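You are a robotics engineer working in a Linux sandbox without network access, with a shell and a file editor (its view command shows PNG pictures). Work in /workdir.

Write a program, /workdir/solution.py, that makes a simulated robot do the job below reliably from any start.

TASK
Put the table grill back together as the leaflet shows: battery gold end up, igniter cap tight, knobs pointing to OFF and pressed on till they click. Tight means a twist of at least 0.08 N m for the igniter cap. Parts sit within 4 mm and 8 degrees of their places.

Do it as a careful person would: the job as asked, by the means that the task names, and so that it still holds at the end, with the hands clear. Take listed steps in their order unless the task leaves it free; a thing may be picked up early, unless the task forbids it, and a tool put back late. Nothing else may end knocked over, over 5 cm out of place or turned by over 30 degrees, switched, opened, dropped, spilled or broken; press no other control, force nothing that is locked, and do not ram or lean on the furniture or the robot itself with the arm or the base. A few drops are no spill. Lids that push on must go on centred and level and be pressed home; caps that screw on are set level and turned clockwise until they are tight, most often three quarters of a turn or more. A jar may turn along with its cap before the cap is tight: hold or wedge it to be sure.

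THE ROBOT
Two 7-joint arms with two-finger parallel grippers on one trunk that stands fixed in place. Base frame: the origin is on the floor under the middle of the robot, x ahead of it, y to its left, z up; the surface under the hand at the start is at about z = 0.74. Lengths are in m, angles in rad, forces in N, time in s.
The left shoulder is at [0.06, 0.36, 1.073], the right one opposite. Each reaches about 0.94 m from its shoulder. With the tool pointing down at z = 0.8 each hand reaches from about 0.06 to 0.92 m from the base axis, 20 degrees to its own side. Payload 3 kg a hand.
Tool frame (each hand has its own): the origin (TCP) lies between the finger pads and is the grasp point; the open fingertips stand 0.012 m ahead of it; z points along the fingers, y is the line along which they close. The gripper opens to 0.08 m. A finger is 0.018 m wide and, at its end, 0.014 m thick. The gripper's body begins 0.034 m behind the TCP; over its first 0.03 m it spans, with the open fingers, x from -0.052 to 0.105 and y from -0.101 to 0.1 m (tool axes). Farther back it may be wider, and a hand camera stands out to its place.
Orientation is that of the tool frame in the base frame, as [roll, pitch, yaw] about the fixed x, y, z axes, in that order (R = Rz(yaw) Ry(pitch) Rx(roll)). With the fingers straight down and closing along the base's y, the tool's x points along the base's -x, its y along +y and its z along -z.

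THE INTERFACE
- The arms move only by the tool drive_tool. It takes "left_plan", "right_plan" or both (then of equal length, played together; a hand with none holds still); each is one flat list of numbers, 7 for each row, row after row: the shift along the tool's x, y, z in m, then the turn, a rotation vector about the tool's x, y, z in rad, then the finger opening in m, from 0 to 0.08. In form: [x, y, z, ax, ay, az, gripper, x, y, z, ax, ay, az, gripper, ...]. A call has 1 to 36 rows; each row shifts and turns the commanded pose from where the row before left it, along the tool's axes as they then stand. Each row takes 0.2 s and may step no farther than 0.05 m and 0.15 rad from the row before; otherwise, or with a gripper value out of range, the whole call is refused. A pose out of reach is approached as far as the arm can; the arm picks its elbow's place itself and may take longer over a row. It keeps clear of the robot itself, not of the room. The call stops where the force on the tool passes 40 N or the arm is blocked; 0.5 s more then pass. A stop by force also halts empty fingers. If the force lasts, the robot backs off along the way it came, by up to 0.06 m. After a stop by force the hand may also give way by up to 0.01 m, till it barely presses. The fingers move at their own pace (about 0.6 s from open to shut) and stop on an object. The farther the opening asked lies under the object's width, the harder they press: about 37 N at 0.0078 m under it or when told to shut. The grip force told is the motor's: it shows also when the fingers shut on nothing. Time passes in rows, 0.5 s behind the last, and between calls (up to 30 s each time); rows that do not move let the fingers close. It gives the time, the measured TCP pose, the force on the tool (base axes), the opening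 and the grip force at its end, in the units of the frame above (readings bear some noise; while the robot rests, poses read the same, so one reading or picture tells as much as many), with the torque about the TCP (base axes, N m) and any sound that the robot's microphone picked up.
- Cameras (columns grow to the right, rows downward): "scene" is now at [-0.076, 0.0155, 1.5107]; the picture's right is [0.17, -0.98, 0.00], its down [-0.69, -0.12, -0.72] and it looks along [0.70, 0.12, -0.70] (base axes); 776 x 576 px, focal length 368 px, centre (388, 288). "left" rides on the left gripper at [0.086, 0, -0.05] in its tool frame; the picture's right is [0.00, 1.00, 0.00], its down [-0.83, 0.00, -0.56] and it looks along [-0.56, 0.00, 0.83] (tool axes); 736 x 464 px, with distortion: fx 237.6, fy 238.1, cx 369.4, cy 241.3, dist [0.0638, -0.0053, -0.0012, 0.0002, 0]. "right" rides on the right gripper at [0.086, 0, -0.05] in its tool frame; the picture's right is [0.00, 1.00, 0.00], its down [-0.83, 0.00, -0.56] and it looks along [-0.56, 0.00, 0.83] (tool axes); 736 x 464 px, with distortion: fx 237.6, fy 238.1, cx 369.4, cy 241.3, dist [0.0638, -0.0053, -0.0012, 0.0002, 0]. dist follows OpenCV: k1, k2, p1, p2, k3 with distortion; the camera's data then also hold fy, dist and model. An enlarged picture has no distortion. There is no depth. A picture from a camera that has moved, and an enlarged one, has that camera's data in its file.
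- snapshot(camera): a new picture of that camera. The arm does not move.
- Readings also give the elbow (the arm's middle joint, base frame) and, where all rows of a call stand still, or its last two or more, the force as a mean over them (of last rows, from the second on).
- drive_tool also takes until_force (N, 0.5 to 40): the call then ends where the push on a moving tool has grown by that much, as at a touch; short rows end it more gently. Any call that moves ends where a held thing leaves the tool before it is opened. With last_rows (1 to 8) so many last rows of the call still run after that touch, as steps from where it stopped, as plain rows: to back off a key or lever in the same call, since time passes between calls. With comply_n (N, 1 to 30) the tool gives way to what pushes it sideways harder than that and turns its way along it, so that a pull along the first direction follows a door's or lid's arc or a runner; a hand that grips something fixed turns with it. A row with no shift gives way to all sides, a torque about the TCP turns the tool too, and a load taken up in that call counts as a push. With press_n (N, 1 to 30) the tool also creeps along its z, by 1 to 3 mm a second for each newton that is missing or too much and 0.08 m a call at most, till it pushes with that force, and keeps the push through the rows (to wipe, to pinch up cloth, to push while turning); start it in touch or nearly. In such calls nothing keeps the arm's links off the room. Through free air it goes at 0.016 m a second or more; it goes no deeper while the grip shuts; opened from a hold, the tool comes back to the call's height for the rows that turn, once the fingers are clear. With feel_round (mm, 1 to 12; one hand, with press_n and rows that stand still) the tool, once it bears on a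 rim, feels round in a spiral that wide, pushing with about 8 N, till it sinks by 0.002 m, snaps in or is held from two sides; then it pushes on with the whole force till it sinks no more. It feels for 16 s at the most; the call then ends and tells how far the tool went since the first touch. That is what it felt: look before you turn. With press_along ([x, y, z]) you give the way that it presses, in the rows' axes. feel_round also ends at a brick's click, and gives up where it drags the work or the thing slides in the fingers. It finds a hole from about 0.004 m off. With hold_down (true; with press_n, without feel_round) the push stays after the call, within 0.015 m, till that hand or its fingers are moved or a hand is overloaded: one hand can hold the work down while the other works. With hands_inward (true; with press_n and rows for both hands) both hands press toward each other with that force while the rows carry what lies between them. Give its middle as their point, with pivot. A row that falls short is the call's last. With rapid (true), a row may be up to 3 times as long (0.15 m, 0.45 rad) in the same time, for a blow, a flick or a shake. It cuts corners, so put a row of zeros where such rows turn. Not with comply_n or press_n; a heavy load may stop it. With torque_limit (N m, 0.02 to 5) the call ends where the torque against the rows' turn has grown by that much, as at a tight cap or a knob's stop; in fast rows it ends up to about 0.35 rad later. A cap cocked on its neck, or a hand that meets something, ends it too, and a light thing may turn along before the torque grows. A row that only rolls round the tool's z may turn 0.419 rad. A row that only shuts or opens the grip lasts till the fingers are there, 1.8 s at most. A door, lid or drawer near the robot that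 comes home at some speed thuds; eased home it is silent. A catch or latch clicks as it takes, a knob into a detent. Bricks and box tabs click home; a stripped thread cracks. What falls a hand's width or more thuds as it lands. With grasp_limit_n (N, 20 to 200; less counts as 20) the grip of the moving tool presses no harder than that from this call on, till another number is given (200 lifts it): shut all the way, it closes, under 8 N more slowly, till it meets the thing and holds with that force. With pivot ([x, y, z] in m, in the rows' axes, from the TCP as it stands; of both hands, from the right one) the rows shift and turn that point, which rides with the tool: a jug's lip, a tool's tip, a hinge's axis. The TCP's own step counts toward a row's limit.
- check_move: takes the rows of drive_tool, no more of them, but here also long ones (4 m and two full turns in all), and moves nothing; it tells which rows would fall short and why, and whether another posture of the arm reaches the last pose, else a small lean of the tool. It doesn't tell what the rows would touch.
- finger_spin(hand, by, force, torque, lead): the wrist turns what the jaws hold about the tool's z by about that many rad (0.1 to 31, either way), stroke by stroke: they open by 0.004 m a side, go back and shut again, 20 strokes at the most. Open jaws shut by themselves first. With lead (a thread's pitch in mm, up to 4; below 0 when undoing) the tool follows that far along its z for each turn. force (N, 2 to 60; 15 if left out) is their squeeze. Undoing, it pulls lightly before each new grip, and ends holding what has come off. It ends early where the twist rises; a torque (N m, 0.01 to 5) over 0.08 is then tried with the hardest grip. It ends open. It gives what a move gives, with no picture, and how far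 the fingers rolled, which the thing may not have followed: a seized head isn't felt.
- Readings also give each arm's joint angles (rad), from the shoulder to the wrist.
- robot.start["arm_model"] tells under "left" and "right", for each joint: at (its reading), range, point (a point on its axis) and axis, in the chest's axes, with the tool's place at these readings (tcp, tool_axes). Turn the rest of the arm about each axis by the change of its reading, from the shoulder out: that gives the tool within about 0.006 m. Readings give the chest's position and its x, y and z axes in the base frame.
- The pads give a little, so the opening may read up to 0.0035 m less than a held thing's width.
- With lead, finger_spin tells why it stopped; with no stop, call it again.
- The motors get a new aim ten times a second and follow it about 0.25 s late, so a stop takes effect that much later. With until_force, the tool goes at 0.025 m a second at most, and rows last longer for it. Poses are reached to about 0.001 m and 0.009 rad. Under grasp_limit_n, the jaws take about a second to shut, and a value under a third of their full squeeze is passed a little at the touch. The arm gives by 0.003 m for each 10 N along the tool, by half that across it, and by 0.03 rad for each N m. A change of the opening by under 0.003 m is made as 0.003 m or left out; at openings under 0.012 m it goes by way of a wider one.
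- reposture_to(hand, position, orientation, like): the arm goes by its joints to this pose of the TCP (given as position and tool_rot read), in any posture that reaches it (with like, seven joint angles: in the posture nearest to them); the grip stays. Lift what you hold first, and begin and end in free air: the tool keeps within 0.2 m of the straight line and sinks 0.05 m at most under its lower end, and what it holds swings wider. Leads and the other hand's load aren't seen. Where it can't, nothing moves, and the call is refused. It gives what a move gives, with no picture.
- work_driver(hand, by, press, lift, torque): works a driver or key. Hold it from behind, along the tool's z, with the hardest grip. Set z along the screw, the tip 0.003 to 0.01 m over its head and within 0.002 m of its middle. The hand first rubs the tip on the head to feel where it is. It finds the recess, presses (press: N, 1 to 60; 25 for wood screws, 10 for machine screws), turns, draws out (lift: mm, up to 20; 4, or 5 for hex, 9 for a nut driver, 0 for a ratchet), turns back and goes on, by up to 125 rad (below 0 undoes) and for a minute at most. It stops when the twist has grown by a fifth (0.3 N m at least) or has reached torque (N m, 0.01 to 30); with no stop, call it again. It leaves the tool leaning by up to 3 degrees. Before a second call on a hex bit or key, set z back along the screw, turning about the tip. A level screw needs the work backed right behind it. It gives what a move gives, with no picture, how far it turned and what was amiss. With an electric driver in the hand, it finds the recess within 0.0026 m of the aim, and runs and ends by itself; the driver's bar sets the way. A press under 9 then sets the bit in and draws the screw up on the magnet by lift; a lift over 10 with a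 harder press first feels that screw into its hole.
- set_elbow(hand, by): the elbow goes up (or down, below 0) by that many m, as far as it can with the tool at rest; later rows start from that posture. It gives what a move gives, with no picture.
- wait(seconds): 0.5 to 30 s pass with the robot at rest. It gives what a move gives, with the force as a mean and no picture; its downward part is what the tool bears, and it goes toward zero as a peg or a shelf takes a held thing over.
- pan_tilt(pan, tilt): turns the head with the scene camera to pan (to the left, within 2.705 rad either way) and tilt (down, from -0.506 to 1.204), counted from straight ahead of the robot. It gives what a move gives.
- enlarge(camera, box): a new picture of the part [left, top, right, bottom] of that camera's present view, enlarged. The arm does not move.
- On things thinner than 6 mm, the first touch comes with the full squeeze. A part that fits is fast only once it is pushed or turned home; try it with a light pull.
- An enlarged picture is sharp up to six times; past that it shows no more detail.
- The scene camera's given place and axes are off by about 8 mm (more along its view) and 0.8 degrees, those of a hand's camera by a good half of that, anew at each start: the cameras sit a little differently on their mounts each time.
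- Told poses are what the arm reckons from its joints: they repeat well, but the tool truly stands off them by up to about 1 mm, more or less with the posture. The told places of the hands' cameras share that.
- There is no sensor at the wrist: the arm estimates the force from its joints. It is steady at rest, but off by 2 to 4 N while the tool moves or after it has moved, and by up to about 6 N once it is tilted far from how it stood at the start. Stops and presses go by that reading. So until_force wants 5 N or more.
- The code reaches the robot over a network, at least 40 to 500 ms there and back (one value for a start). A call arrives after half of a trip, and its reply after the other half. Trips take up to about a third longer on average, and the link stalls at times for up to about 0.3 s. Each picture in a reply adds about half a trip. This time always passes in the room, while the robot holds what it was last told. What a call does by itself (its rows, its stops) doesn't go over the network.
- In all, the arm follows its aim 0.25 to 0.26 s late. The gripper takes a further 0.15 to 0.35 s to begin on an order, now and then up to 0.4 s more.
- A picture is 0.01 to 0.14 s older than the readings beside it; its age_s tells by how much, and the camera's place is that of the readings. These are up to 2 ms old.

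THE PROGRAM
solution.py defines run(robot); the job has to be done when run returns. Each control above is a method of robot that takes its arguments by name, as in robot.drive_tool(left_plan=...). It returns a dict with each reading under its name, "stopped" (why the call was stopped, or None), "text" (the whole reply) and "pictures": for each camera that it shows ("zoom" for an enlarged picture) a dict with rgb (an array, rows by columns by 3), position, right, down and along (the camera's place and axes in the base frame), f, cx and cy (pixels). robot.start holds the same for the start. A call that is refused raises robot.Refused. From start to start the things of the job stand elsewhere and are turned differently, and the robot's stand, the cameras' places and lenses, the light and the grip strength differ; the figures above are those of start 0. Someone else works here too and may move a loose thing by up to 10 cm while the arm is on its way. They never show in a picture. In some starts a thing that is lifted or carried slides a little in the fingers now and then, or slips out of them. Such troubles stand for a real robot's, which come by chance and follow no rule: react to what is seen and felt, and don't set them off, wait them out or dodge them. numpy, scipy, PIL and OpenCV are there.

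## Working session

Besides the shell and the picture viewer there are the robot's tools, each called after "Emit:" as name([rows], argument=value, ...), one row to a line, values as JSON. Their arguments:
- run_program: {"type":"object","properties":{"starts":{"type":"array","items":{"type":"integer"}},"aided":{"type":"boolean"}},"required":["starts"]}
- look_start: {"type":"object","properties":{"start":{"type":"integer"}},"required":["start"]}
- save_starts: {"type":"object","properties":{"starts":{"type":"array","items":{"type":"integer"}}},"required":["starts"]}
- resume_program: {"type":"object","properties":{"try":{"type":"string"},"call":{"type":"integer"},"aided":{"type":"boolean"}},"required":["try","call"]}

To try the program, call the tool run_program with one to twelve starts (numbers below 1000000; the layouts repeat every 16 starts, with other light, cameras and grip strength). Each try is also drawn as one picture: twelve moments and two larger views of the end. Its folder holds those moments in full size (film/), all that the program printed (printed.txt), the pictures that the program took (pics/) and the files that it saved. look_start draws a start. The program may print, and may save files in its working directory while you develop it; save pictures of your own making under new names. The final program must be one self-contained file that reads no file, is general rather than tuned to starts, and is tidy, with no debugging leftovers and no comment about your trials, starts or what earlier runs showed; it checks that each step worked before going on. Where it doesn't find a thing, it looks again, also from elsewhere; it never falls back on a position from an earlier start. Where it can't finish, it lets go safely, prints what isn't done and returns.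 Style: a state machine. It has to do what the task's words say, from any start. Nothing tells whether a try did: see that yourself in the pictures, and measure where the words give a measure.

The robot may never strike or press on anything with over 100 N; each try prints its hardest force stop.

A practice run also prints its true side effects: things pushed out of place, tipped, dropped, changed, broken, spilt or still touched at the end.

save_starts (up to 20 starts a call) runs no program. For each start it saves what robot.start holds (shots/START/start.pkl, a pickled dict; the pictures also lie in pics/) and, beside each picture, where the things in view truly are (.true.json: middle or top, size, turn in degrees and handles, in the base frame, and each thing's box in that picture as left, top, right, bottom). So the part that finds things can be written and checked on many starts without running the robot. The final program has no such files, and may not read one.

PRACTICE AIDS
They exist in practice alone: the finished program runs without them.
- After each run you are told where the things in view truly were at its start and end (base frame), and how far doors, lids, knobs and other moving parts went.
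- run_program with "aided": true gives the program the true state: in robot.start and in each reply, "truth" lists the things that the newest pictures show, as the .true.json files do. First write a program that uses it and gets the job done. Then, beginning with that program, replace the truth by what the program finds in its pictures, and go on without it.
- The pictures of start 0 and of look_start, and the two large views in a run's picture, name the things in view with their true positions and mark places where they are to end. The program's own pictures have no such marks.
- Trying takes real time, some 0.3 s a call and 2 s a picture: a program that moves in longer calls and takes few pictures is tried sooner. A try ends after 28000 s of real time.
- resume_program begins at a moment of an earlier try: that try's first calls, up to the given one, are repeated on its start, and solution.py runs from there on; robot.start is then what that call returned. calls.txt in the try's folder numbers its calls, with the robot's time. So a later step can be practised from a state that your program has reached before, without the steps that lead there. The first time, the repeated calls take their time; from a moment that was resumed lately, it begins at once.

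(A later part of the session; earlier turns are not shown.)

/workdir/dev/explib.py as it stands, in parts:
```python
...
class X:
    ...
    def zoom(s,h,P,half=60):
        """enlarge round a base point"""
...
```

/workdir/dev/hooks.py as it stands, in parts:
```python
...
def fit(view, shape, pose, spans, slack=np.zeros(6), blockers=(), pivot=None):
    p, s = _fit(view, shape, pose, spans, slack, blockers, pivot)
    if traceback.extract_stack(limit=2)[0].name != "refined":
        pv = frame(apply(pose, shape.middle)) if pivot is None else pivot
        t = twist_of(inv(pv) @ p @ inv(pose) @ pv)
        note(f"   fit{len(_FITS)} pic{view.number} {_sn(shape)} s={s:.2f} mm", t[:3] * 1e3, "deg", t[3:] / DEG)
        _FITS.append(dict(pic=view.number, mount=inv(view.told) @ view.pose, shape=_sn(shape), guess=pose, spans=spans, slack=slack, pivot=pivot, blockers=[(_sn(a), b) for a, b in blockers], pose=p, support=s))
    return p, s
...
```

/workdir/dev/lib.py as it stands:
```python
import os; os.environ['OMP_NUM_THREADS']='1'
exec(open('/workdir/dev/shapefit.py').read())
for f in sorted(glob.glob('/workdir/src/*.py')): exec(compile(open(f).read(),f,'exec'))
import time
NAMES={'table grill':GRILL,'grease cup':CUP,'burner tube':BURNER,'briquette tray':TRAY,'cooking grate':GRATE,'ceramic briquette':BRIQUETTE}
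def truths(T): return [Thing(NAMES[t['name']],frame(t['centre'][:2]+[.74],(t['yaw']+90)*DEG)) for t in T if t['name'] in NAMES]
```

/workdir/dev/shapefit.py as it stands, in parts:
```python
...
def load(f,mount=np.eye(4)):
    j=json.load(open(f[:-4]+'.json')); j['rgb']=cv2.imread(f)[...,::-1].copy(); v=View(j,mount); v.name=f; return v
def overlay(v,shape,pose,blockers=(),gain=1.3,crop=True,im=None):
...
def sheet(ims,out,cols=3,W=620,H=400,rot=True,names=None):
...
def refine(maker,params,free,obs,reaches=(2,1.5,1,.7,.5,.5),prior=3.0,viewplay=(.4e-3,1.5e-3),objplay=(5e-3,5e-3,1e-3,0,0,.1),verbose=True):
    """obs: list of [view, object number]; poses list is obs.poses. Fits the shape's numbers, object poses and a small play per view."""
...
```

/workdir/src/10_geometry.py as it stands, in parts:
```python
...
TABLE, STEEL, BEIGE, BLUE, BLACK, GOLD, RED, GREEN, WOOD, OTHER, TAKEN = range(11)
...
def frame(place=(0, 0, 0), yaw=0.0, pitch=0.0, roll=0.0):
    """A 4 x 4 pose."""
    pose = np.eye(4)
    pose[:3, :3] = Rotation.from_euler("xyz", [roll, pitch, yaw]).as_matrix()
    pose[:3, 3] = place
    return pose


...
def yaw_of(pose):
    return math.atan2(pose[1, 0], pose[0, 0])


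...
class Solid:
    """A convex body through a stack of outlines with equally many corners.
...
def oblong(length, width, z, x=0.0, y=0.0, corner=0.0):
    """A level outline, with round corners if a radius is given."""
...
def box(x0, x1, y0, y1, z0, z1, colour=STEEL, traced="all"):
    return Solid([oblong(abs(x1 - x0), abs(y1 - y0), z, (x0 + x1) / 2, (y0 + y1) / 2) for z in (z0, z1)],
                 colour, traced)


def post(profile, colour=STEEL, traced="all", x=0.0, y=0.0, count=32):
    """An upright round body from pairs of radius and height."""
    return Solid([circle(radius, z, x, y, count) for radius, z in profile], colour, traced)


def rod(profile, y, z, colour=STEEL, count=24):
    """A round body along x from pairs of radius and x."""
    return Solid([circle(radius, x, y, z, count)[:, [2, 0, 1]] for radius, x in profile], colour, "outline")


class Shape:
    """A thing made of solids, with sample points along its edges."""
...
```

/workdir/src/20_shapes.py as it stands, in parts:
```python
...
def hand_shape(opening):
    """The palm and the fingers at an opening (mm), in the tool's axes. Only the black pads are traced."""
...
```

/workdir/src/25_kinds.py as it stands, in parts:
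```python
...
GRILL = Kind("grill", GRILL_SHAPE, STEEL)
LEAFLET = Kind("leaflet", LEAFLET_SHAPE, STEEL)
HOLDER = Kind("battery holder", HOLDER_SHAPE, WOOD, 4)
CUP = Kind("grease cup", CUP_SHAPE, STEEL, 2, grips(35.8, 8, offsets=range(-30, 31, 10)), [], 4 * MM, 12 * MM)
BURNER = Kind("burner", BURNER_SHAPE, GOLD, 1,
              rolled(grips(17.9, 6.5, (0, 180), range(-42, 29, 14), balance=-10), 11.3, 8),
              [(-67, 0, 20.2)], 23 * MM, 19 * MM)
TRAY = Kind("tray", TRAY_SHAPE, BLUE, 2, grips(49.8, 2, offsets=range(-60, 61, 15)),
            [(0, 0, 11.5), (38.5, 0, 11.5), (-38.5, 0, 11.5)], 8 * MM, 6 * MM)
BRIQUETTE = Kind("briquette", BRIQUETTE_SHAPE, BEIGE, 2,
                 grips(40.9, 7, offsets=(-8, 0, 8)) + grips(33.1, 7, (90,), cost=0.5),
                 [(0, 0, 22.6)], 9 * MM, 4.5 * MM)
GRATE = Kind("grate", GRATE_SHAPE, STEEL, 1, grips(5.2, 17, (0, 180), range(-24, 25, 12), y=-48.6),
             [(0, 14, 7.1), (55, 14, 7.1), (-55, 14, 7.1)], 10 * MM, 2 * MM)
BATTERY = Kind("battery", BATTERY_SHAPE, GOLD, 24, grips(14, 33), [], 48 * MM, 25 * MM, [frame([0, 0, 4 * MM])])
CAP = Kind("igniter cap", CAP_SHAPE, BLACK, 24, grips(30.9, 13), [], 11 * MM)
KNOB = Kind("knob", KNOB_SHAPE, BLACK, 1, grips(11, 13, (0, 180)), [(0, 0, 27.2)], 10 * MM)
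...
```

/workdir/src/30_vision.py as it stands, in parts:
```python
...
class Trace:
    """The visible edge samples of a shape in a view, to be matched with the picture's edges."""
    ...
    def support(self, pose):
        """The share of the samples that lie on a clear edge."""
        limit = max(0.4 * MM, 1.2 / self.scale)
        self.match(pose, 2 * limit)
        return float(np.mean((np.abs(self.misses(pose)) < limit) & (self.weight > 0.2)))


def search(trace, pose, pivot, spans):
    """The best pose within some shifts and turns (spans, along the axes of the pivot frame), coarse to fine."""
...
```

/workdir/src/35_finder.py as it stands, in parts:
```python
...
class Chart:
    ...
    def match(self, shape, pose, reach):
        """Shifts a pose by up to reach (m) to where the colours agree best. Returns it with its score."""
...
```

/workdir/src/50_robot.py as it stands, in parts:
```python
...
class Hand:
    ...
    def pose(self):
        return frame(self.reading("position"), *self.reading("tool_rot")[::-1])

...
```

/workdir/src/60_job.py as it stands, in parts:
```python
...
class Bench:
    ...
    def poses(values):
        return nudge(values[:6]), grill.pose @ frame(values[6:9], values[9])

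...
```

View /workdir/runs/009_start7/film.png

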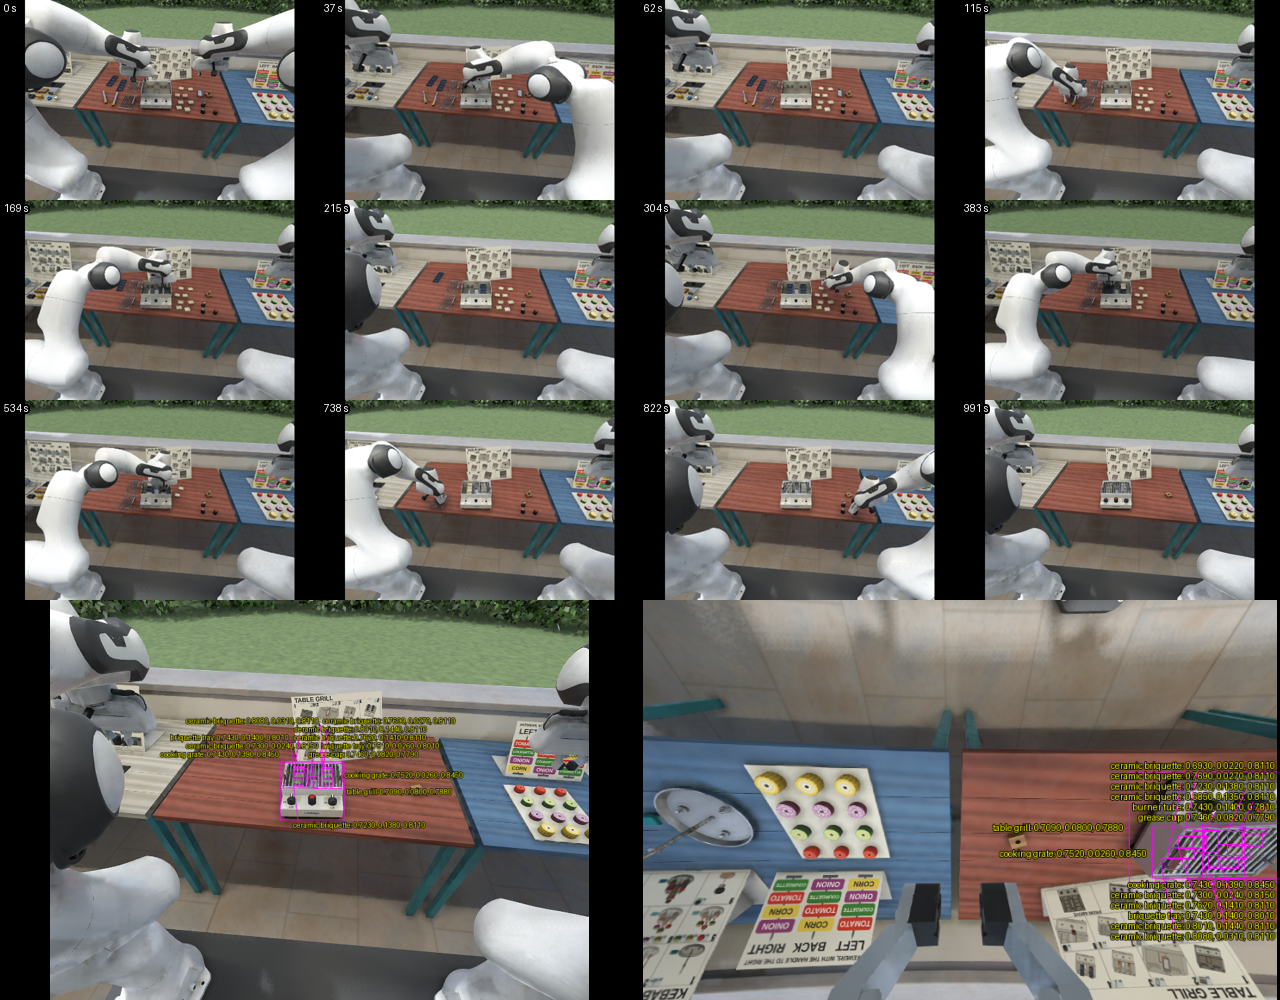

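```bash
cd /workdir && cat > dev/lg.py <<'E'
"""lg.py RUN [from_call to_call]: short digest, or the full log between two calls"""
import sys,re,glob
for d in sorted(glob.glob(f'/workdir/runs/{sys.argv[1]}')):
    L=[re.sub(r' *(\| )?\w+ joints allow a turn about the tool.s z of: \[.*?\]','',l.rstrip()).replace("{'until_force': 8}",'uf').replace('. ','.0 ') for l in open(d+'/log.txt')]
    L=[re.sub(r' +',' ',l).replace('[ ','[').replace('-0.0','0').replace('0.0','0') for l in L]
    if len(sys.argv)>2:
        a,b=map(int,sys.argv[2:4]); c=0; o=''
        for l in L:
            m=re.match(r' c(\d+) ',l) or re.search(r'after call (\d+)',l)
            if m: c=int(m[1])
            if a<=c<=b: o+=(l if l.startswith(' err') else '\n'+l[:330])
        print(o)
    else:
        print('==',d); o=''; st=''; n=0
        for l in L:
            m=re.match(r'([A-Z_]+) after call (\d+)',l)
            if m: st=m[1]; c=m[2]; n=0
            elif l.startswith(' MOVE'): o+=f'\n{c} '+re.sub(r'\(.*\)','',l[6:]).replace('briquette','briq')
            elif l.startswith(' fit') and not st.startswith('CALIB'):
                n+=1; m=re.search(r's=(\S+) mm \[(.*?)\] deg \[(.*?)\]',l); v=[float(x) for x in (m[2]+' '+m[3]).split()]
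                if st=='APPROACH' and n>1: continue
                o+=f' |{st[:2]} {m[1][1:] if m[1][0]=="0" else m[1]}'+''.join(f' {k}{x:g}' for k,x in zip('xyzRPY',v) if abs(x)>=(3 if st=='APPROACH' else 1))
            elif l.startswith(' TROUBLE') or 'sound' in l or 'Error' in l: o+='\n   !'+l[:200]
        print(o)
E
python3 dev/lg.py 009_start4; python3 dev/lg.py 009_start7
```

```text
== /workdir/runs/009_start4

34 grease cup r w36 l10 r0 x-21  up0 cpu 1 |AP 1.00 |CA .98 z1.3 |CA .80 |RE .97 x3.5 z-3.3
52 burner l w18 l5 r8 x-14  up8 cpu 2 |AP .82 |CA .88 z-1.3 P1 |CA .84 |RE .78 x-1.4 z1.4
71 burner l w18 l10 r-8 x-15  up10 cpu 1 |AP .83 |CA .84 |CA .83 |RE .81
89 tray l w50 l10 r0 x-16  up0 cpu 1 |AP .94 |CA .89 z1 |CA .87 |RE .94 x-1 z1
107 tray l w50 l20 r0 x-32  up2 cpu 0 |AP .94 |CA .92 |CA .83 |RE .84 x-2 z1.2
125 briq r w41 l-20 r0 x10  up2 cpu 2 |AP .99 |CA 1.00 x1.4 z-1.9 |CA .61 |RE .97 z2.4
144 briq r w41 l10 r0 x-1  up0 RELAY cpu 2 |AP .92 x-3.2 |CA .78 z-1.3 |RE .99 z1.2 P-1.2
160 briq l w41 l20 r0 x-10  up2 cpu 2 |AP .82 |CA .89 P-2.9 |CA .81 |RE .98 x1.8 z1.6 P-1.7
179 briq r w41 l10 r0 x-9  up2 cpu 2 |AP .81 x-3.8 |CA .81 |CA .85 |RE .99 z1.3 P-2
198 briq r w33 l-0 r0 x0  up0 RELAY cpu 2 |AP .92 |CA .96 P-1.3 |RE .99 y1.1 z1.6
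214 briq l w41 l10 r0 x-9  up3 cpu 1 |AP .76 |CA .78 x2.5 |CA .76 |RE .99 x2.3 z1.3 P-2.2
233 briq r w33 l5 r0 x-0  up0 RELAY cpu 2 |AP .91 |CA .96 |RE .98 z1.7
250 briq r w41 l5 r0 x-0  up3 cpu 1 |AP .94 |CA .75 |CA .81 |RE .99 P-1.7
268 briq r w33 l10 r0 x-0  up0 RELAY cpu 1 |AP .91 |CA .89 x1.5 |RE .97 x1.5 z1.8
284 briq r w41 l-0 r0 x8  up3 cpu 1 |AP .91 |CA .96 P-1.1 |CA .82 |RE 1.00 P-1.4
302 briq r w33 l-0 r0 x0  up0 RELAY cpu 1 |AP .92 |CA .86 z2 P-1 |RE 1.00 x-1.5 z1.8
318 briq l w41 l-0 r0 x8  up3 cpu 1 |AP .99 |CA .80 |CA .84 |RE 1.00 P-1.7
337 briq r w33 l5 r0 x-0  up0 RELAY cpu 1 |AP .91 |CA .97 x1.7 P-1 |RE .99 x1.3 y1.4 z2
354 briq l w41 l5 r0 x-0  up3 cpu 0 |AP .94 |CA .85 x2.6 z1.3 |CA .83 |RE .99 x1.2 y-1.3 z1 P-2
373 grate r w5 l30 r0 x-26  up0 cpu 1 |AP .83 |CA .64 x2.5 z-3.2 |CA .81 |RE .53 x2.3 z9.3 Y1.1
392 grate l w0 l3 r5 x-56  up0 RELAY cpu 3 |AP .92 |SL .91
402 grate l w5 l-0 r0 x0  up0 cpu 0 |AP .91 |CA .77 z5 R-1.3 |CA .77 x2 |RE .65 x1.8 z2.4
420 battery r w14 l-0 r0 x0  up16 cpu 0 |AP .93 x-4 |CA 1.00 P-1.1 |CA .88 |RE .99 z9
439 igniter cap r w31 l-0 r0 x0  up0 cpu 0 |AP .90 |CA .98 z-1 |CA .88 |RE .96 z-1.6
459 knob r w11 l-0 r0 x0  up0 cpu 0 |AP .97 |CA .96 z-1.1 |CA .85 |RE .91
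479 knob r w11 l10 r0 x-1  up0 cpu 0 |AP 1.00 |CA .98 |CA .76 x-1.2 |RE .90
499 knob r w11 l10 r0 x-1  up0 cpu 0
== /workdir/runs/009_start7

33 grease cup r w36 l5 r0 x-30  up0 cpu 1 |AP 1.00 |CA .95 x-1 |CA .93 |RE .99 x4.4 y1 z-3.5
51 burner l w18 l-0 r8 x-14  up6 cpu 3 |AP .96 |CA .83 |CA .87 |RE .67 y1
70 burner l w18 l-5 r-8 x-14  up9 cpu 1 |AP .97 |CA .83 x1.2 |CA .86 |RE .81 z-1.5
88 tray l w50 l15 r0 x-31  up5 cpu 1 |AP .93 |CA .90 |CA .91 |RE .94
106 tray l w50 l20 r0 x-32  up2 cpu 0 |AP .23 x9.9 y-8.4
   ! TROUBLE the tray is no longer where it was
115 tray l w50 l30 r0 x-62  up0 RELAY cpu 1 |AP .89 |CA .97 z-1.2 P1.8 |RE .92
131 tray l w50 l-5 r0 x15  up6 cpu 0 |AP .92 |CA .85 x-1 z1 |CA .82 |RE .94 z1.4
149 briq r w41 l20 r0 x-10  up2 cpu 2 |AP .92 |CA .94 x1.4 P-4 |CA .81 |RE 1.00 z1.8 P-1.5
168 briq r w41 l15 r0 x-9  up2 cpu 2 |AP .93 |CA .79 z-3 P7.3 |CA .84 |RE 1.00 z1.7 P-1.6
186 briq l w41 l5 r0 x-8  up3 cpu 2 |AP .81 |CA .75 P-5.6 |CA .86 |RE .94 x1.4 z1 P-1
205 briq r w41 l5 r0 x-8  up3 cpu 1 |AP .94 x-3.2 |CA .81 x1.1 P-1.7 |CA .83 |RE .99 z1 P1
224 briq l w41 l-30 r0 x10  up2 cpu 1 |AP 1.00 |CA .99 x1.1 P-1 |CA .90 |RE 1.00
243 briq r w33 l-0 r0 x0  up0 RELAY cpu 1 |AP 1.00 |CA .87 P-1.8 |RE 1.00
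260 briq l w41 l-0 r0 x0  up3 cpu 1 |AP .99 |CA .84 x-3 z1.4 P-2.3 |CA .83 |RE .73 z8.6 R1.9 Y3.3
279 briq r w33 l15 r0 x-0  up0 RELAY cpu 1 |AP .96 |CA .82 x2.4 z2.7 |RE .97 z1.1
296 briq l w41 l-0 r0 x0  up3 cpu 1 |AP .99 |CA .76 |CA .80 |RE .99 P-1.7
315 briq r w33 l25 r0 x-0  up0 RELAY cpu 1 |AP .88 |CA .79 P1.2 |RE .96 z1.5 R1.1
332 briq l w41 l-0 r0 x0  up3 cpu 0 |AP .97 |CA .82 x1 P-1.7 |CA .81 |RE 1.00 z1.1 P-1.7 Y1.2
351 grate l w5 l10 r0 x23  up0 cpu 1 |AP .91 |CA .69 |CA .79 |RE .89
369 grate l w0 l-0 r0 x0  up0 RELAY cpu 4 |AP .94 |SL .95
378 grate l w5 l-0 r0 x-12  up0 cpu 0 |AP .92 |CA .67 x-1.2 z1.8 |CA .81 x1.9 y1.1 |RE .69 z-1.3
396 battery r w14 l-0 r0 x0  up16 cpu 0 |AP .95 |CA .99 x-1.8 z1.1 |CA .89 z-1.1 |RE 1.00 x-1 z9.8
415 igniter cap r w31 l-0 r0 x0  up0 cpu 0 |AP .98 |CA .97 |CA .85 |RE .98 y-1.1
435 knob r w11 l-0 r0 x0  up0 cpu 0 |AP .92 |CA .96 |CA .86 |RE .95
455 knob r w11 l-0 r0 x0  up0 cpu 0 |AP .99 |CA .96 |CA .90 |RE .88
475 knob r w11 l-0 r0 x0  up0 cpu 0
```

```bash
cd /workdir && python3 dev/lg.py 009_start7 401 475 | grep -v "^ fit.*\(holder\|knob s.* deg \[0 0\)" | grep -A9 "SET_DOWN\|SCREW\|PRESS" ; python3 dev/lg.py 009_start4 424 500 | grep -A7 "SET_DOWN\|SCREW\|PRESS"; python3 dev/lg.py 009_start0 0 100 | grep -v "^ c"
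```

```text
SET_DOWN after call 409
 c410 t803 r 5 uf z=126.1 w=12.9 F [-0.8 0.9 0.7] Tz=-0.12 err [-0.7 -0.6 -0.2] [-4.0 -1.0 -4.]
 c411 t808 r 20 uf z=85.5 w=12.9 F [-0.6 1.2 -1.2] Tz=01 err [0.8 -0.3 -1.3] [5.0 0 -3.]
RELEASE after call 411
 c412 t809 r 1 z=86.0 w=20 F [-1.0 1.1 -0.5] Tz=00
 c413 t811 r 4 z=145.9 w=20 F [-2.3 0 -1.0 ] Tz=05 err [0.4 0.1 -0.1] [0 0 0.]
 fit104 pic99 battery s=1.00 mm [-1.0 -0.8 9.8] deg [-0.2 0.1 0 ]
CHOOSE after call 415
 MOVE igniter cap r w31 l-0 r0 x0 (0.593,-0.370 h45 c0)->(0.624,075 h34 c0.4) up0 cpu 0
APPROACH after call 415
--
SCREW_ON after call 427
 c428 t837 r 5 uf z=105.0 w=30 F [-1.8 1.7 0.1] Tz=03 err [-0.5 0.5 -0.5] [-2.0 -6.0 -5.]
 c429 t839 r 4 uf z=97.2 w=30 F [0.9 0.6 -0.5] Tz=-0.15 err [0 -0.9 -0.3] [-3.0 2.0 4.]
 c430 t841 r 10 {'press_n': 6} z=90.6 w=30 F [-5.0 -2.0 7.] Tz=03
 c431 t906 r finger_spin {'hand': 'right', 'by': 20, 'force': 30, 'torque': 0.15, 'lead': 2} z=91.3 w=47.0 F [-2.8 -0.7 -2.4] Tz=-0.29 fingers rolled: 17.802 | strokes: 7
RELEASE after call 431
 c432 t907 r 1 z=91.3 w=37.0 F [-3.0 -0.6 -2.6] Tz=-0.28
 c433 t909 r 4 z=151.0 w=37.0 F [-2.7 1.7 -1.4] Tz=-0.13 err [0.3 -0.2 -0.3] [0 0 0.]
 fit109 pic103 igniter cap s=0.98 mm [-0.4 -1.1 -0.8] deg [-0.1 0.1 0 ]
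CHOOSE after call 435
--
PRESS_ON after call 447
 c448 t935 r 5 uf z=106.1 w=11.5 F [-1.6 0.4 1.1] Tz=03 err [0.1 0 -0.2] [4.0 4.0 2.]
 c449 t936 r 4 uf z=99.1 w=11.5 F [-1.5 1.2 -0.6] Tz=08 err [0.3 -0.1 0.8] [-5.0 3.0 -7.]
 c450 t939 r 10 {'press_n': 8} z=87.8 w=11.5 F [-3.6 -3.5 8.9] Tz=01
 c451 t942 r 10 {'press_n': 28} z=86.6 w=11.5 F [-12.7 -7.5 27.7] Tz=-0.13 | heard: snap
RELEASE after call 451
 c452 t944 r 1 z=86.5 w=17.4 F [-2.2 -0.8 -0.2] Tz=-0.12
 c453 t945 r 5 z=132.7 w=17.4 F [-0.1 1.0 -1.2] Tz=01 err [0.2 -0.1 -13.8] [-2.0 9.0 0.]
CHOOSE after call 455
 MOVE knob r w11 l-0 r0 x0 (0.667,-0.294 h134 c0.1)->(0.618,0.150 h-176 c0.1) up0 cpu 0
--
PRESS_ON after call 467
 c468 t972 r 5 uf z=105.4 w=11.5 F [-1.4 -1.1 -0.3] Tz=06 err [0.4 0.5 -0.8] [0 -3.0 3.]
 c469 t974 r 4 uf z=98.9 w=11.5 F [-1.6 -1.0 -0.7] Tz=09 err [-0.2 -0.3 0.7] [-3.0 4.0 -3.]
 c470 t976 r 10 {'press_n': 8} z=87.4 w=11.5 F [-3.9 -1.2 8.0 ] Tz=-0.19
 c471 t979 r 10 {'press_n': 28} z=85.8 w=11.5 F [-11.3 -8.7 27.2] Tz=-0.21 | heard: snap
RELEASE after call 471
 c472 t982 r 1 z=85.8 w=17.4 F [-1.1 1.3 0.5] Tz=-0.20
 c473 t983 r 4 z=130 w=17.4 F [-2.2 0.4 -0.6] Tz=-0.19 err [0 -0.3 -15.8] [-1.0 8.0 1.]
CHOOSE after call 475
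 MOVE knob r w11 l-0 r0 x0 (0.667,-0.294 h134 c0.1)->(0.618,0.150 h-176 c0.1) up0 cpu 0
SET_DOWN after call 433
 c434 t846 r 5 uf z=125.5 w=12.9 F [-1.0 3.5 -0.2] Tz=0.13 err [-0.5 0.1 -0.4] [2.0 -3.0 6.]
 c435 t848 r 20 uf z=115.1 w=12.9 F [-1.0 1.0 1.1] Tz=07 stopped in row 8 (right hand): the force on the tool changed by as much as was asked; the commanded pose now lies on the row's line, as far along as the tool got | stopped in row 8 (right hand): the force on the tool changed by as much as was asked; the commanded pose now  err [-0.3 -0.4 28.7] [2.0 -1.0 6.]
RELEASE after call 435
 c436 t850 r 1 z=115.1 w=20 F [-0.6 1.0 1.2] Tz=08
 c437 t851 r 4 z=174.9 w=20 F [0.6 1.5 -1.5] Tz=08 err [0.6 -0.4 -0.2] [0 0 0.]
 fit117 pic100 battery s=0.99 mm [0.2 0.4 9.0 ] deg [0.1 -0.2 0 ]
CHOOSE after call 439
--
SCREW_ON after call 451
 c452 t878 r 5 uf z=107.0 w=30.3 F [-1.3 2.4 0.3] Tz=0.10 err [0.5 -0.6 0.2] [3.0 0 2.]
 c453 t880 r 5 uf z=98.8 w=30.3 F [-1.3 1.8 -1.2] Tz=00 err [-0.8 0.6 0 ] [3.0 0 2.]
 c454 t883 r 10 {'press_n': 6} z=91.7 w=30.3 F [-2.6 -1.2 6.2] Tz=03
 c455 t959 r finger_spin {'hand': 'right', 'by': 20, 'force': 30, 'torque': 0.15, 'lead': 2} z=89.8 w=47.0 F [-2.4 2.4 0 ] Tz=02 the twist at the wrist rose to the torque asked for fingers rolled: 18.71 | strokes: 8 | stopped: the twist at the wrist rose to the torque asked for
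RELEASE after call 455
 c456 t960 r 1 z=89.8 w=37.0 F [-2.5 2.3 0 ] Tz=03
 c457 t962 r 5 z=150.1 w=37.0 F [0.1 2.1 -1.7] Tz=09 err [-0.3 -0.1 0.3] [0 0 0.]
--
PRESS_ON after call 471
 c472 t987 r 5 uf z=106.5 w=11.5 F [0.6 2.0 -1.4] Tz=0.11 err [0.5 0.1 -0.4] [2.0 -3.0 1.]
 c473 t988 r 4 uf z=99.2 w=11.5 F [0.2 0.7 -1.4] Tz=02 err [-0.5 -0.1 0.3] [2.0 -3.0 1.]
 c474 t991 r 10 {'press_n': 8} z=86.5 w=11.5 F [-6.4 0.6 7.9] Tz=05 | heard: snap
 c475 t994 r 10 {'press_n': 28} z=86.3 w=11.5 F [-12.9 -3.6 29.1] Tz=07
RELEASE after call 475
 c476 t996 r 1 z=86.3 w=17.4 F [-0.5 4.0 1.1] Tz=09
 c477 t998 r 4 z=132.1 w=17.4 F [-1.0 1.9 -1.8] Tz=04 err [0.5 -0.4 -14.2] [2.0 9.0 -1.]
--
PRESS_ON after call 491
 c492 t1024 r 5 uf z=108.6 w=11.5 F [-0.1 2.6 -0.2] Tz=04 err [-0.2 0.8 0.2] [1.0 -2.0 -3.]
 c493 t1025 r 5 uf z=101.0 w=11.5 F [-0.8 2.4 -0.3] Tz=-0.11 err [0.7 -0.8 0.6] [0 0 5.]
 c494 t1028 r 10 {'press_n': 8} z=89.6 w=11.5 F [-8.0 0.7 6.5] Tz=03
 c495 t1030 r 10 {'press_n': 28} z=87.6 w=11.5 F [-20.4 -7.0 25.3] Tz=03 | heard: snap
RELEASE after call 495
 c496 t1033 r 1 z=87.6 w=17.4 F [0.5 2.7 0 ] Tz=05
 c497 t1034 r 4 z=132.2 w=17.4 F [-0.5 1.8 -1.1] Tz=-0.16 err [4.3 -1.3 -15.4] [-9.0 10 0.]

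FIND_GRILL after call 0
CALIBRATE_HAND after call 3
 fit0 pic2 20 s=0.94 mm [-1.0 1.9 -7.6] deg [0.4 -0.2 -0.2]
 fit1 pic3 grill s=0.57 mm [-1.8 0.7 25.1] deg [0 0.6 0.5]
 TROUBLE the left camera does not show the grill
SURVEY after call 8
 missing ['burner', 'tray', 'tray', 'grate', 'grate'] [('briquette', 0.84, 0.78, 0.77, [0.718, 0]), ('tray', 0.88, 0.84, 0.48, [0.783, 0.477]), ('tray', 0.79, 0.84, 0.48, [0.783, 0.477]), ('tray', 0.75, 0.84, 0.48, [0.783, 0.477]), ('tray', 0.42, 0.84, 0.48, [0.783, 0.477]), ('tray', 0.41, 0.84, 0.48, [0.783, 0.477]), ('tray', 0
CHOOSE after call 14
 MOVE grease cup r w36 l20 r0 x-22 (0.866,-0.160 h20 c0.4)->(0.552,0.175 h-45 c0) up0 RELAY cpu 1
APPROACH after call 14
 fit2 pic9 grease cup s=0.37 mm [8.4 -9.7 0.1] deg [0 0 -1.5]
 TROUBLE the grease cup is no longer where it was
SURVEY after call 17
 missing ['burner', 'tray', 'tray', 'grate', 'grate'] [('briquette', 0.84, 0.78, 0.77, [0.718, 0]), ('briquette', 0.8, 0.73, 0.6, [0.731, 089]), ('briquette', 0.45, 0.74, 0.6, [0.731, 089]), ('briquette', 0.43, 0.74, 0.6, [0.731, 089]), ('briquette', 0.31, 0.74, 0.6, [0.731, 09]), ('briquette', 0.31, 0.74, 0.6, [0.731, 09]), ('b
CHOOSE after call 23
 MOVE grease cup r w36 l20 r0 x-22 (0.867,-0.160 h20 c0.4)->(0.552,0.174 h-45 c0) up0 RELAY cpu 1
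APPROACH after call 23
 fit3 pic15 grease cup s=0.45 mm [8.6 -9.4 0.2] deg [0 0 -1.3]
 TROUBLE the grease cup is no longer where it was
FINISH after call 26
```

```bash
cd /workdir && cat > dev/rl.py <<'E'
exec(open('/workdir/dev/lib.py').read())
KINDS={k.name:k for k in(GRILL,LEAFLET,HOLDER,CUP,BURNER,TRAY,BRIQUETTE,GRATE,BATTERY,CAP,KNOB)}
def SH(n): return KINDS[n].shape if n in KINDS else hand_shape(n)
class Run:
    def __init__(s,name):
        s.d=glob.glob(f'/workdir/runs/{name}')[0]; s.name=s.d.split('/')[-1]; x=pickle.load(open(s.d+'/dev.pkl','rb')); s.fits=x['fits']; s.states=x['states']; s.pics=sorted(glob.glob(s.d+'/pics/*zoom.png'),key=lambda f:int(f.split('/')[-1].split('_')[0]))
    def view(s,n,mount=np.eye(4)): return load(s.pics[n-1],mount)
    def case(s,i):
        f=s.fits[i]; return s.view(f['pic'],f['mount']),SH(f['shape']),f,[(SH(a),b) for a,b in f['blockers']]
    def refit(s,i,**k):
        v,sh,f,bl=s.case(i); f={**f,**k}; return fit(v,sh,f['guess'],f['spans'],f['slack'],bl,f['pivot'])
    def draw(s,i,pose=None,crop=True):
        v,sh,f,bl=s.case(i); return overlay(v,sh,f['pose'] if pose is None else pose,bl,crop=crop,gain=1.2)
E
cat > dev/sf.py <<'E'
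"""sf.py RUN:fit,fit,pPIC ... : draws fits (p = plain picture)"""
exec(open('/workdir/dev/rl.py').read())
ims=[];names=[]
for a in sys.argv[1:]:
    r,l=a.split(':'); R=Run(r)
    for i in l.split(','):
        im=R.view(int(i[1:])).rgb[...,::-1] if i[0]=='p' else R.draw(int(i),crop=False)
        ims.append(im[::-1,::-1] if im.shape[1]==736 else im); names.append(r+':'+i)
sheet(ims,'/workdir/pics/t.png',3 if len(ims)>4 else 2,*((520,330) if len(ims)>4 else (736,464)),rot=False,names=names)
E
grep -h "fit" runs/009_start7/log.txt | grep -n "grate\|briquette" | grep -v "deg \[ *-\?0\. *-\?0\. " | cut -c1-110 | sed -n '1,60p' | awk '{print $2,$4,$5}' | tr '\n' ';'; echo; grep -h "fit.*grate" runs/009_start4/log.txt | awk '{print $1,$3,$4}' | tr '\n' ';'
```

```text
fit41 briquette s=0.94;fit43 briquette s=1.00;fit48 briquette s=0.79;fit50 briquette s=1.00;fit54 briquette s=0.75;fit56 briquette s=0.94;fit60 briquette s=0.81;fit62 briquette s=0.99;fit64 briquette s=0.99;fit66 briquette s=1.00;fit69 briquette s=0.87;fit70 briquette s=1.00;fit72 briquette s=0.84;fit74 briquette s=0.73;fit76 briquette s=0.82;fit77 briquette s=0.97;fit79 briquette s=0.76;fit81 briquette s=0.99;fit83 briquette s=0.79;fit84 briquette s=0.96;fit87 briquette s=0.82;fit89 briquette s=1.00;fit91 grate s=0.69;fit93 grate s=0.89;fit97 grate s=0.67;fit99 grate s=0.69;
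fit22 grate s=0.94;fit102 grate s=0.83;fit103 grate s=0.90;fit104 grate s=0.64;fit106 grate s=0.53;fit107 grate s=0.92;fit108 grate s=0.91;fit109 grate s=0.91;fit110 grate s=0.77;fit112 grate s=0.65;
```

```bash
cd /workdir && python3 dev/sf.py 009_start7:72,48,54,97,98,99 009_start4:104,110,106
```

```text
(no output)
```

View /workdir/pics/t.png

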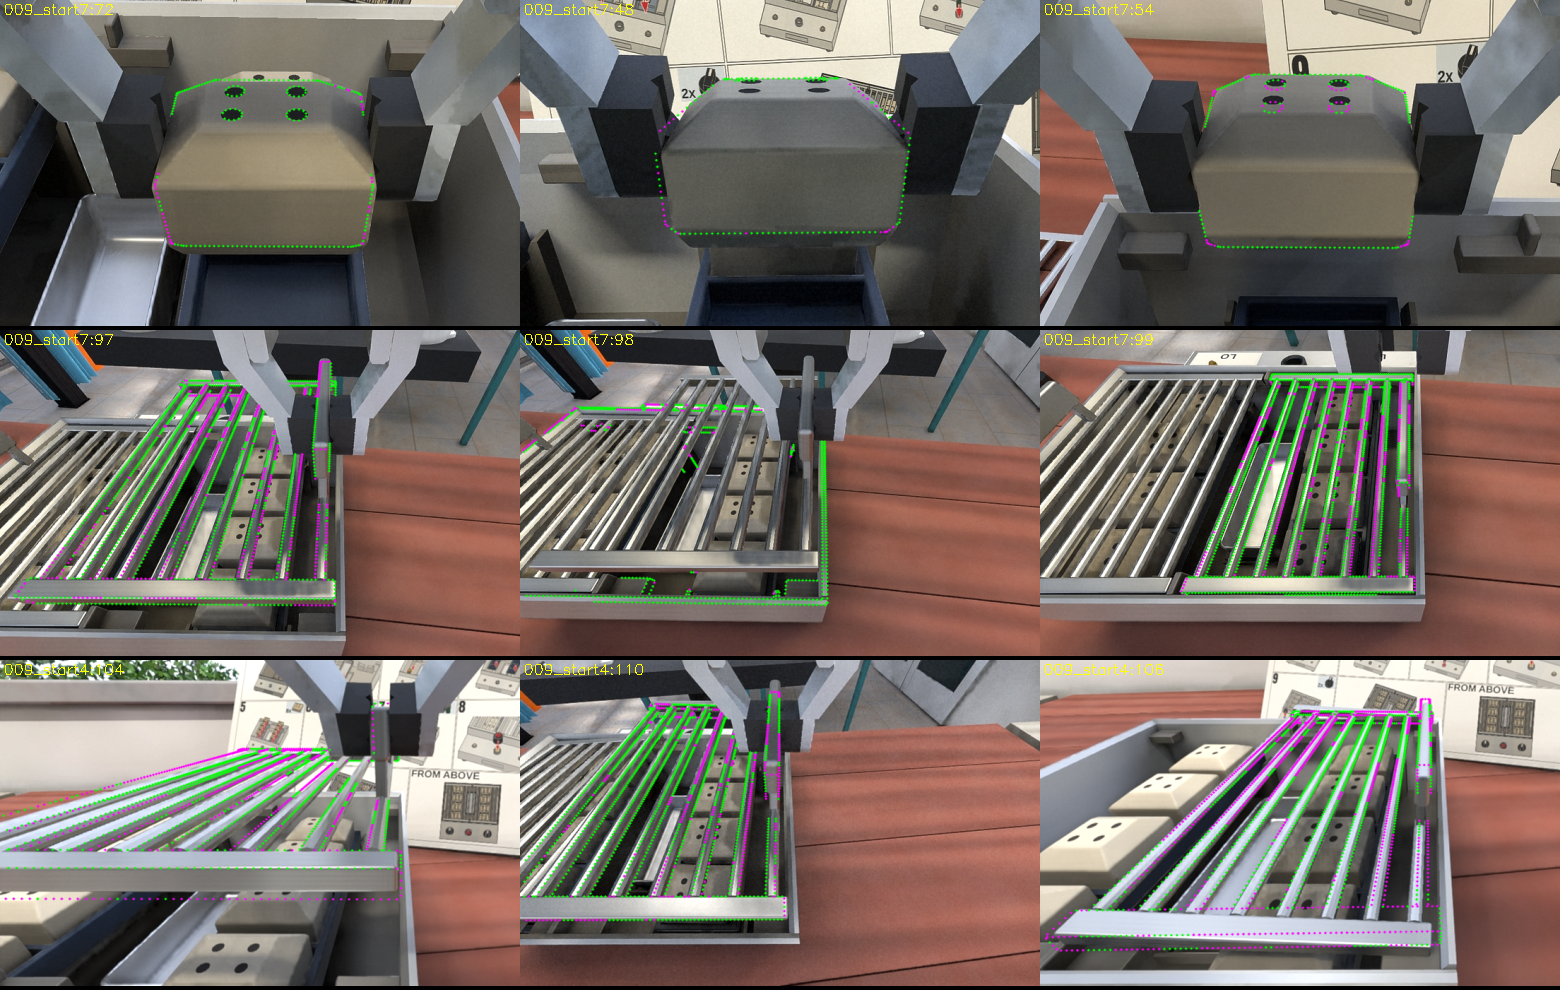

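```bash
cd /workdir && python3 -c "
import json
seen=set()
for t in json.load(open('shots/0/pics/000_scene.true.json'))['things']:
    if t['name'] not in seen: seen.add(t['name']); print({k:v for k,v in t.items() if k not in('box','yaw')})
"; cat > dev/m_new.py <<'E'
exec(open('/workdir/dev/rl.py').read())
def gather(names,kind,seatz):
    views=[];poses=[];bl=[];tags=[]
    for n in names:
        R=Run(n); last=None
        for i,f in enumerate(R.fits):
            first=f['pic']!=last; last=f['pic']
            if f['shape']!=kind or not first: continue
            v,sh,f,b=R.case(i)
            if f['pivot'] is not None: p=f['guess']; tag='held'
            elif f['support']<.65: continue
            else:
                z=.74 if f['pose'][2,3]<.75 else .74+seatz; tag='table' if z==.74 else 'seat'
                if abs(f['pose'][2,3]-z)>.004: continue
                e=v.pose[:3,3]; q=f['pose'][:3,3]; q=e+(q-e)*(z-e[2])/(q[2]-e[2]); p=frame([*(q[:2]+f['pose'][:2,3])/2,z],yaw_of(f['pose']))
            views.append(v); poses.append(p); bl.append([x for x in b if np.linalg.norm(x[1][:3,3]-p[:3,3])<.2]); tags.append(tag)
    return dict(views=views,nums=list(range(len(views))),poses=poses,blockers=bl,tags=tags)
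def briq(L,W,l0,w0,z1,z2,z3,lt,wt,dx,dy,dr,c):
    body = Solid([oblong(l0, w0, 0), oblong(L, W, z1), oblong(L, W, z2), oblong(lt, wt, z3)], BEIGE, "all")
    return Shape([body] + [post([(dr, z3), (dr, z3+.2)], BLACK, "top", x, y, 12) for x in (dx, -dx) for y in (dy, -dy)], 1.0)
def grate(hx,hy0,hy1,hz0,hz1,b0,b1,W,bz,r,pitch,rz):
    solids = [box(-hx, hx, -hy0, -hy1, hz0, hz1)]
    for end in (1, -1):
        solids += [box(end * b0, end * b1, -W, W, 0, bz), box(end * (hx-5), end * hx, -hy0, -hy1, 6, hz0, traced="none")]
    return Shape(solids + [rod([(r, -72), (r, 72)], (k - 3.5) * pitch, rz, count=12) for k in range(8)])
def tray(L,W,wi,f,H,p,t):
    solids = [box(-L, L, -W, W, 0, f, BLUE, "outline")]
    solids += [box(-L, L, side * wi, side * W, f, H, BLUE) for side in (1, -1)]
    return Shape(solids + [box(k * p - t, k * p + t, -wi, wi, f, H, BLUE) for k in range(-2, 3)])
def burner(x0,x1,bw,bh,t0,t1,tw,th,r,rz,x2,r2):
    return Shape([box(-x0, -x1, -bw, bw, 0, bh, GOLD), box(t0, t1, -tw, tw, 0, th), rod([(r, -x1), (r, x2), (r2, t0)], 0, rz)])
if __name__=='__main__':
  N=['009_start4','009_start7']; k=sys.argv[1]
  mk,P,z={'briquette':(briq,dict(L=33.1,W=40.9,l0=30,w0=38,z1=3,z2=17,z3=24,lt=17,wt=22,dx=4,dy=6,dr=1.93,c=1),.059),
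   'grate':(grate,dict(hx=35.4,hy0=51.2,hy1=46,hz0=20,hz1=34,b0=71.2,b1=78.1,W=53.7,bz=7,r=1.8,pitch=13.83,rz=5.5),.088),
   'tray':(tray,dict(L=78.4,W=24.9,wi=21.5,f=4,H=12,p=38.45,t=1.5),.055),
   'burner':(burner,dict(x0=78.2,x1=56.4,bw=9.4,bh=20.2,t0=65.8,t1=78.2,tw=5,th=14.5,r=8.95,rz=11.3,x2=61.3,r2=6.5),.031)}[k]
  obs=gather(N,k,z)
  Q,sh,ps=refine(mk,P,[a for a in P if a!='c'],obs,reaches=(2,1.5,1,.7,.5),viewplay=(1e-5,1e-4),objplay=(1e-3,1e-3,.3e-3,.006,.006,.01),prior=1.5)
  S=[round(Trace(v,sh,p,b).support(p),2) for v,p,b in zip(obs['views'],ps,obs['blockers'])]
  for t in('table','held','seat'): print(t,[s for s,u in zip(S,obs['tags']) if u==t])
  I=[i for t in('table','held','seat') for i in [i for i,u in enumerate(obs['tags']) if u==t][:3]]
  sheet([overlay(obs['views'][i],sh,ps[i],obs['blockers'][i]) for i in I],f'/workdir/pics/{k}.png',3,520,330)
E
(python3 dev/m_new.py grate; python3 dev/m_new.py tray; python3 dev/m_new.py burner) > /tmp/g.txt & python3 dev/m_new.py briquette; wait; cat /tmp/g.txt
```

```text
{'name': 'table grill', 'centre': [0.749, 0.182, 0.788], 'size': [0.232, 0.244, 0.097], 'tilt': 0, 'foot_top_z': [0.74, 0.837]}
{'name': 'grease cup', 'centre': [0.914, -0.157, 0.751], 'size': [0.036, 0.09, 0.022], 'tilt': 0, 'foot_top_z': [0.74, 0.762]}
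{'name': 'burner tube', 'centre': [0.612, 0.481, 0.75], 'size': [0.02, 0.157, 0.021], 'tilt': 0, 'foot_top_z': [0.74, 0.761]}
{'name': 'briquette tray', 'centre': [0.814, 0.496, 0.746], 'size': [0.05, 0.157, 0.012], 'tilt': 0, 'foot_top_z': [0.74, 0.752]}
{'name': 'cooking grate', 'centre': [0.627, 0.375, 0.757], 'size': [0.108, 0.157, 0.034], 'tilt': 0, 'foot_top_z': [0.74, 0.774]}
{'name': 'ceramic briquette', 'centre': [0.601, -0.051, 0.752], 'size': [0.041, 0.033, 0.024], 'tilt': 0, 'foot_top_z': [0.74, 0.764]}
L=33.12(±0.02), W=40.69(±0.02), l0=30.08(±0.09), w0=37.37(±0.09), z1=3.25(±0.05), z2=17.15(±0.04), z3=23.38(±0.03), lt=18.28(±0.03), wt=24.49(±0.03), dx=4.01(±0.01), dy=6.03(±0.01), dr=1.81(±0.01)
table [0.82, 0.95, 0.91, 0.9, 0.89, 0.82, 0.84, 0.92, 0.83, 0.86, 0.8, 0.87, 0.94, 0.89, 0.83, 0.9, 0.88, 0.89, 0.81, 0.92, 0.78, 0.91, 0.9, 0.87, 0.85, 0.84, 0.89, 0.85, 0.83, 0.88, 0.84, 0.88, 0.9, 0.82]
held [0.94, 0.86, 0.98, 0.91, 0.86, 0.89, 0.42, 0.83, 0.92, 0.93, 0.37, 0.85, 0.58, 0.4, 0.93, 0.89, 0.91, 0.93, 0.92, 0.56, 0.92, 0.47, 0.93, 0.91, 0.53]
seat [0.89, 0.96, 0.92, 0.93, 0.93, 0.94, 0.92, 0.96, 0.97, 0.92, 0.92, 0.92, 0.94, 0.94, 0.89]
hx=34.98(±0.09), hy0=51.21(±0.05), hy1=45.56(±0.05), hz0=19.18(±0.12), hz1=33.08(±0.07), b0=71.63(±0.05), b1=78.27(±0.05), W=53.69(±0.06), bz=5.56(±0.03), r=1.83(±0.00), pitch=13.86(±0.01), rz=4.91(±0.06)
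table [0.86, 0.93, 0.93, 0.95, 0.95, 0.96, 0.95, 0.92]
held [0.62, 0.63, 0.68, 0.71]
seat [0.93, 0.7]
L=78.42(±0.09), W=24.93(±0.02), wi=21.70(±0.02), f=4.02(±0.09), H=11.50(±0.03), p=38.46(±0.04), t=1.59(±0.01)
table [0.92, 0.92, 0.93, 0.91, 0.9, 0.94]
held [0.89, 0.82, 0.89, 0.93, 0.91]
seat [0.97, 0.84, 0.94, 0.95]
x0=77.99(±0.28), x1=56.71(±0.28), bw=9.69(±0.03), bh=20.47(±0.11), t0=64.49(±0.79), t1=78.66(±0.91), tw=4.56(±0.09), th=14.66(±0.53), r=8.81(±0.03), rz=12.15(±0.18), x2=59.13(±0.58), r2=7.17(±0.33)
table [0.89, 0.86, 0.96, 0.96]
held [0.93, 0.95, 0.95, 0.88]
seat [0.67, 0.85, 0.71, 0.75]
```

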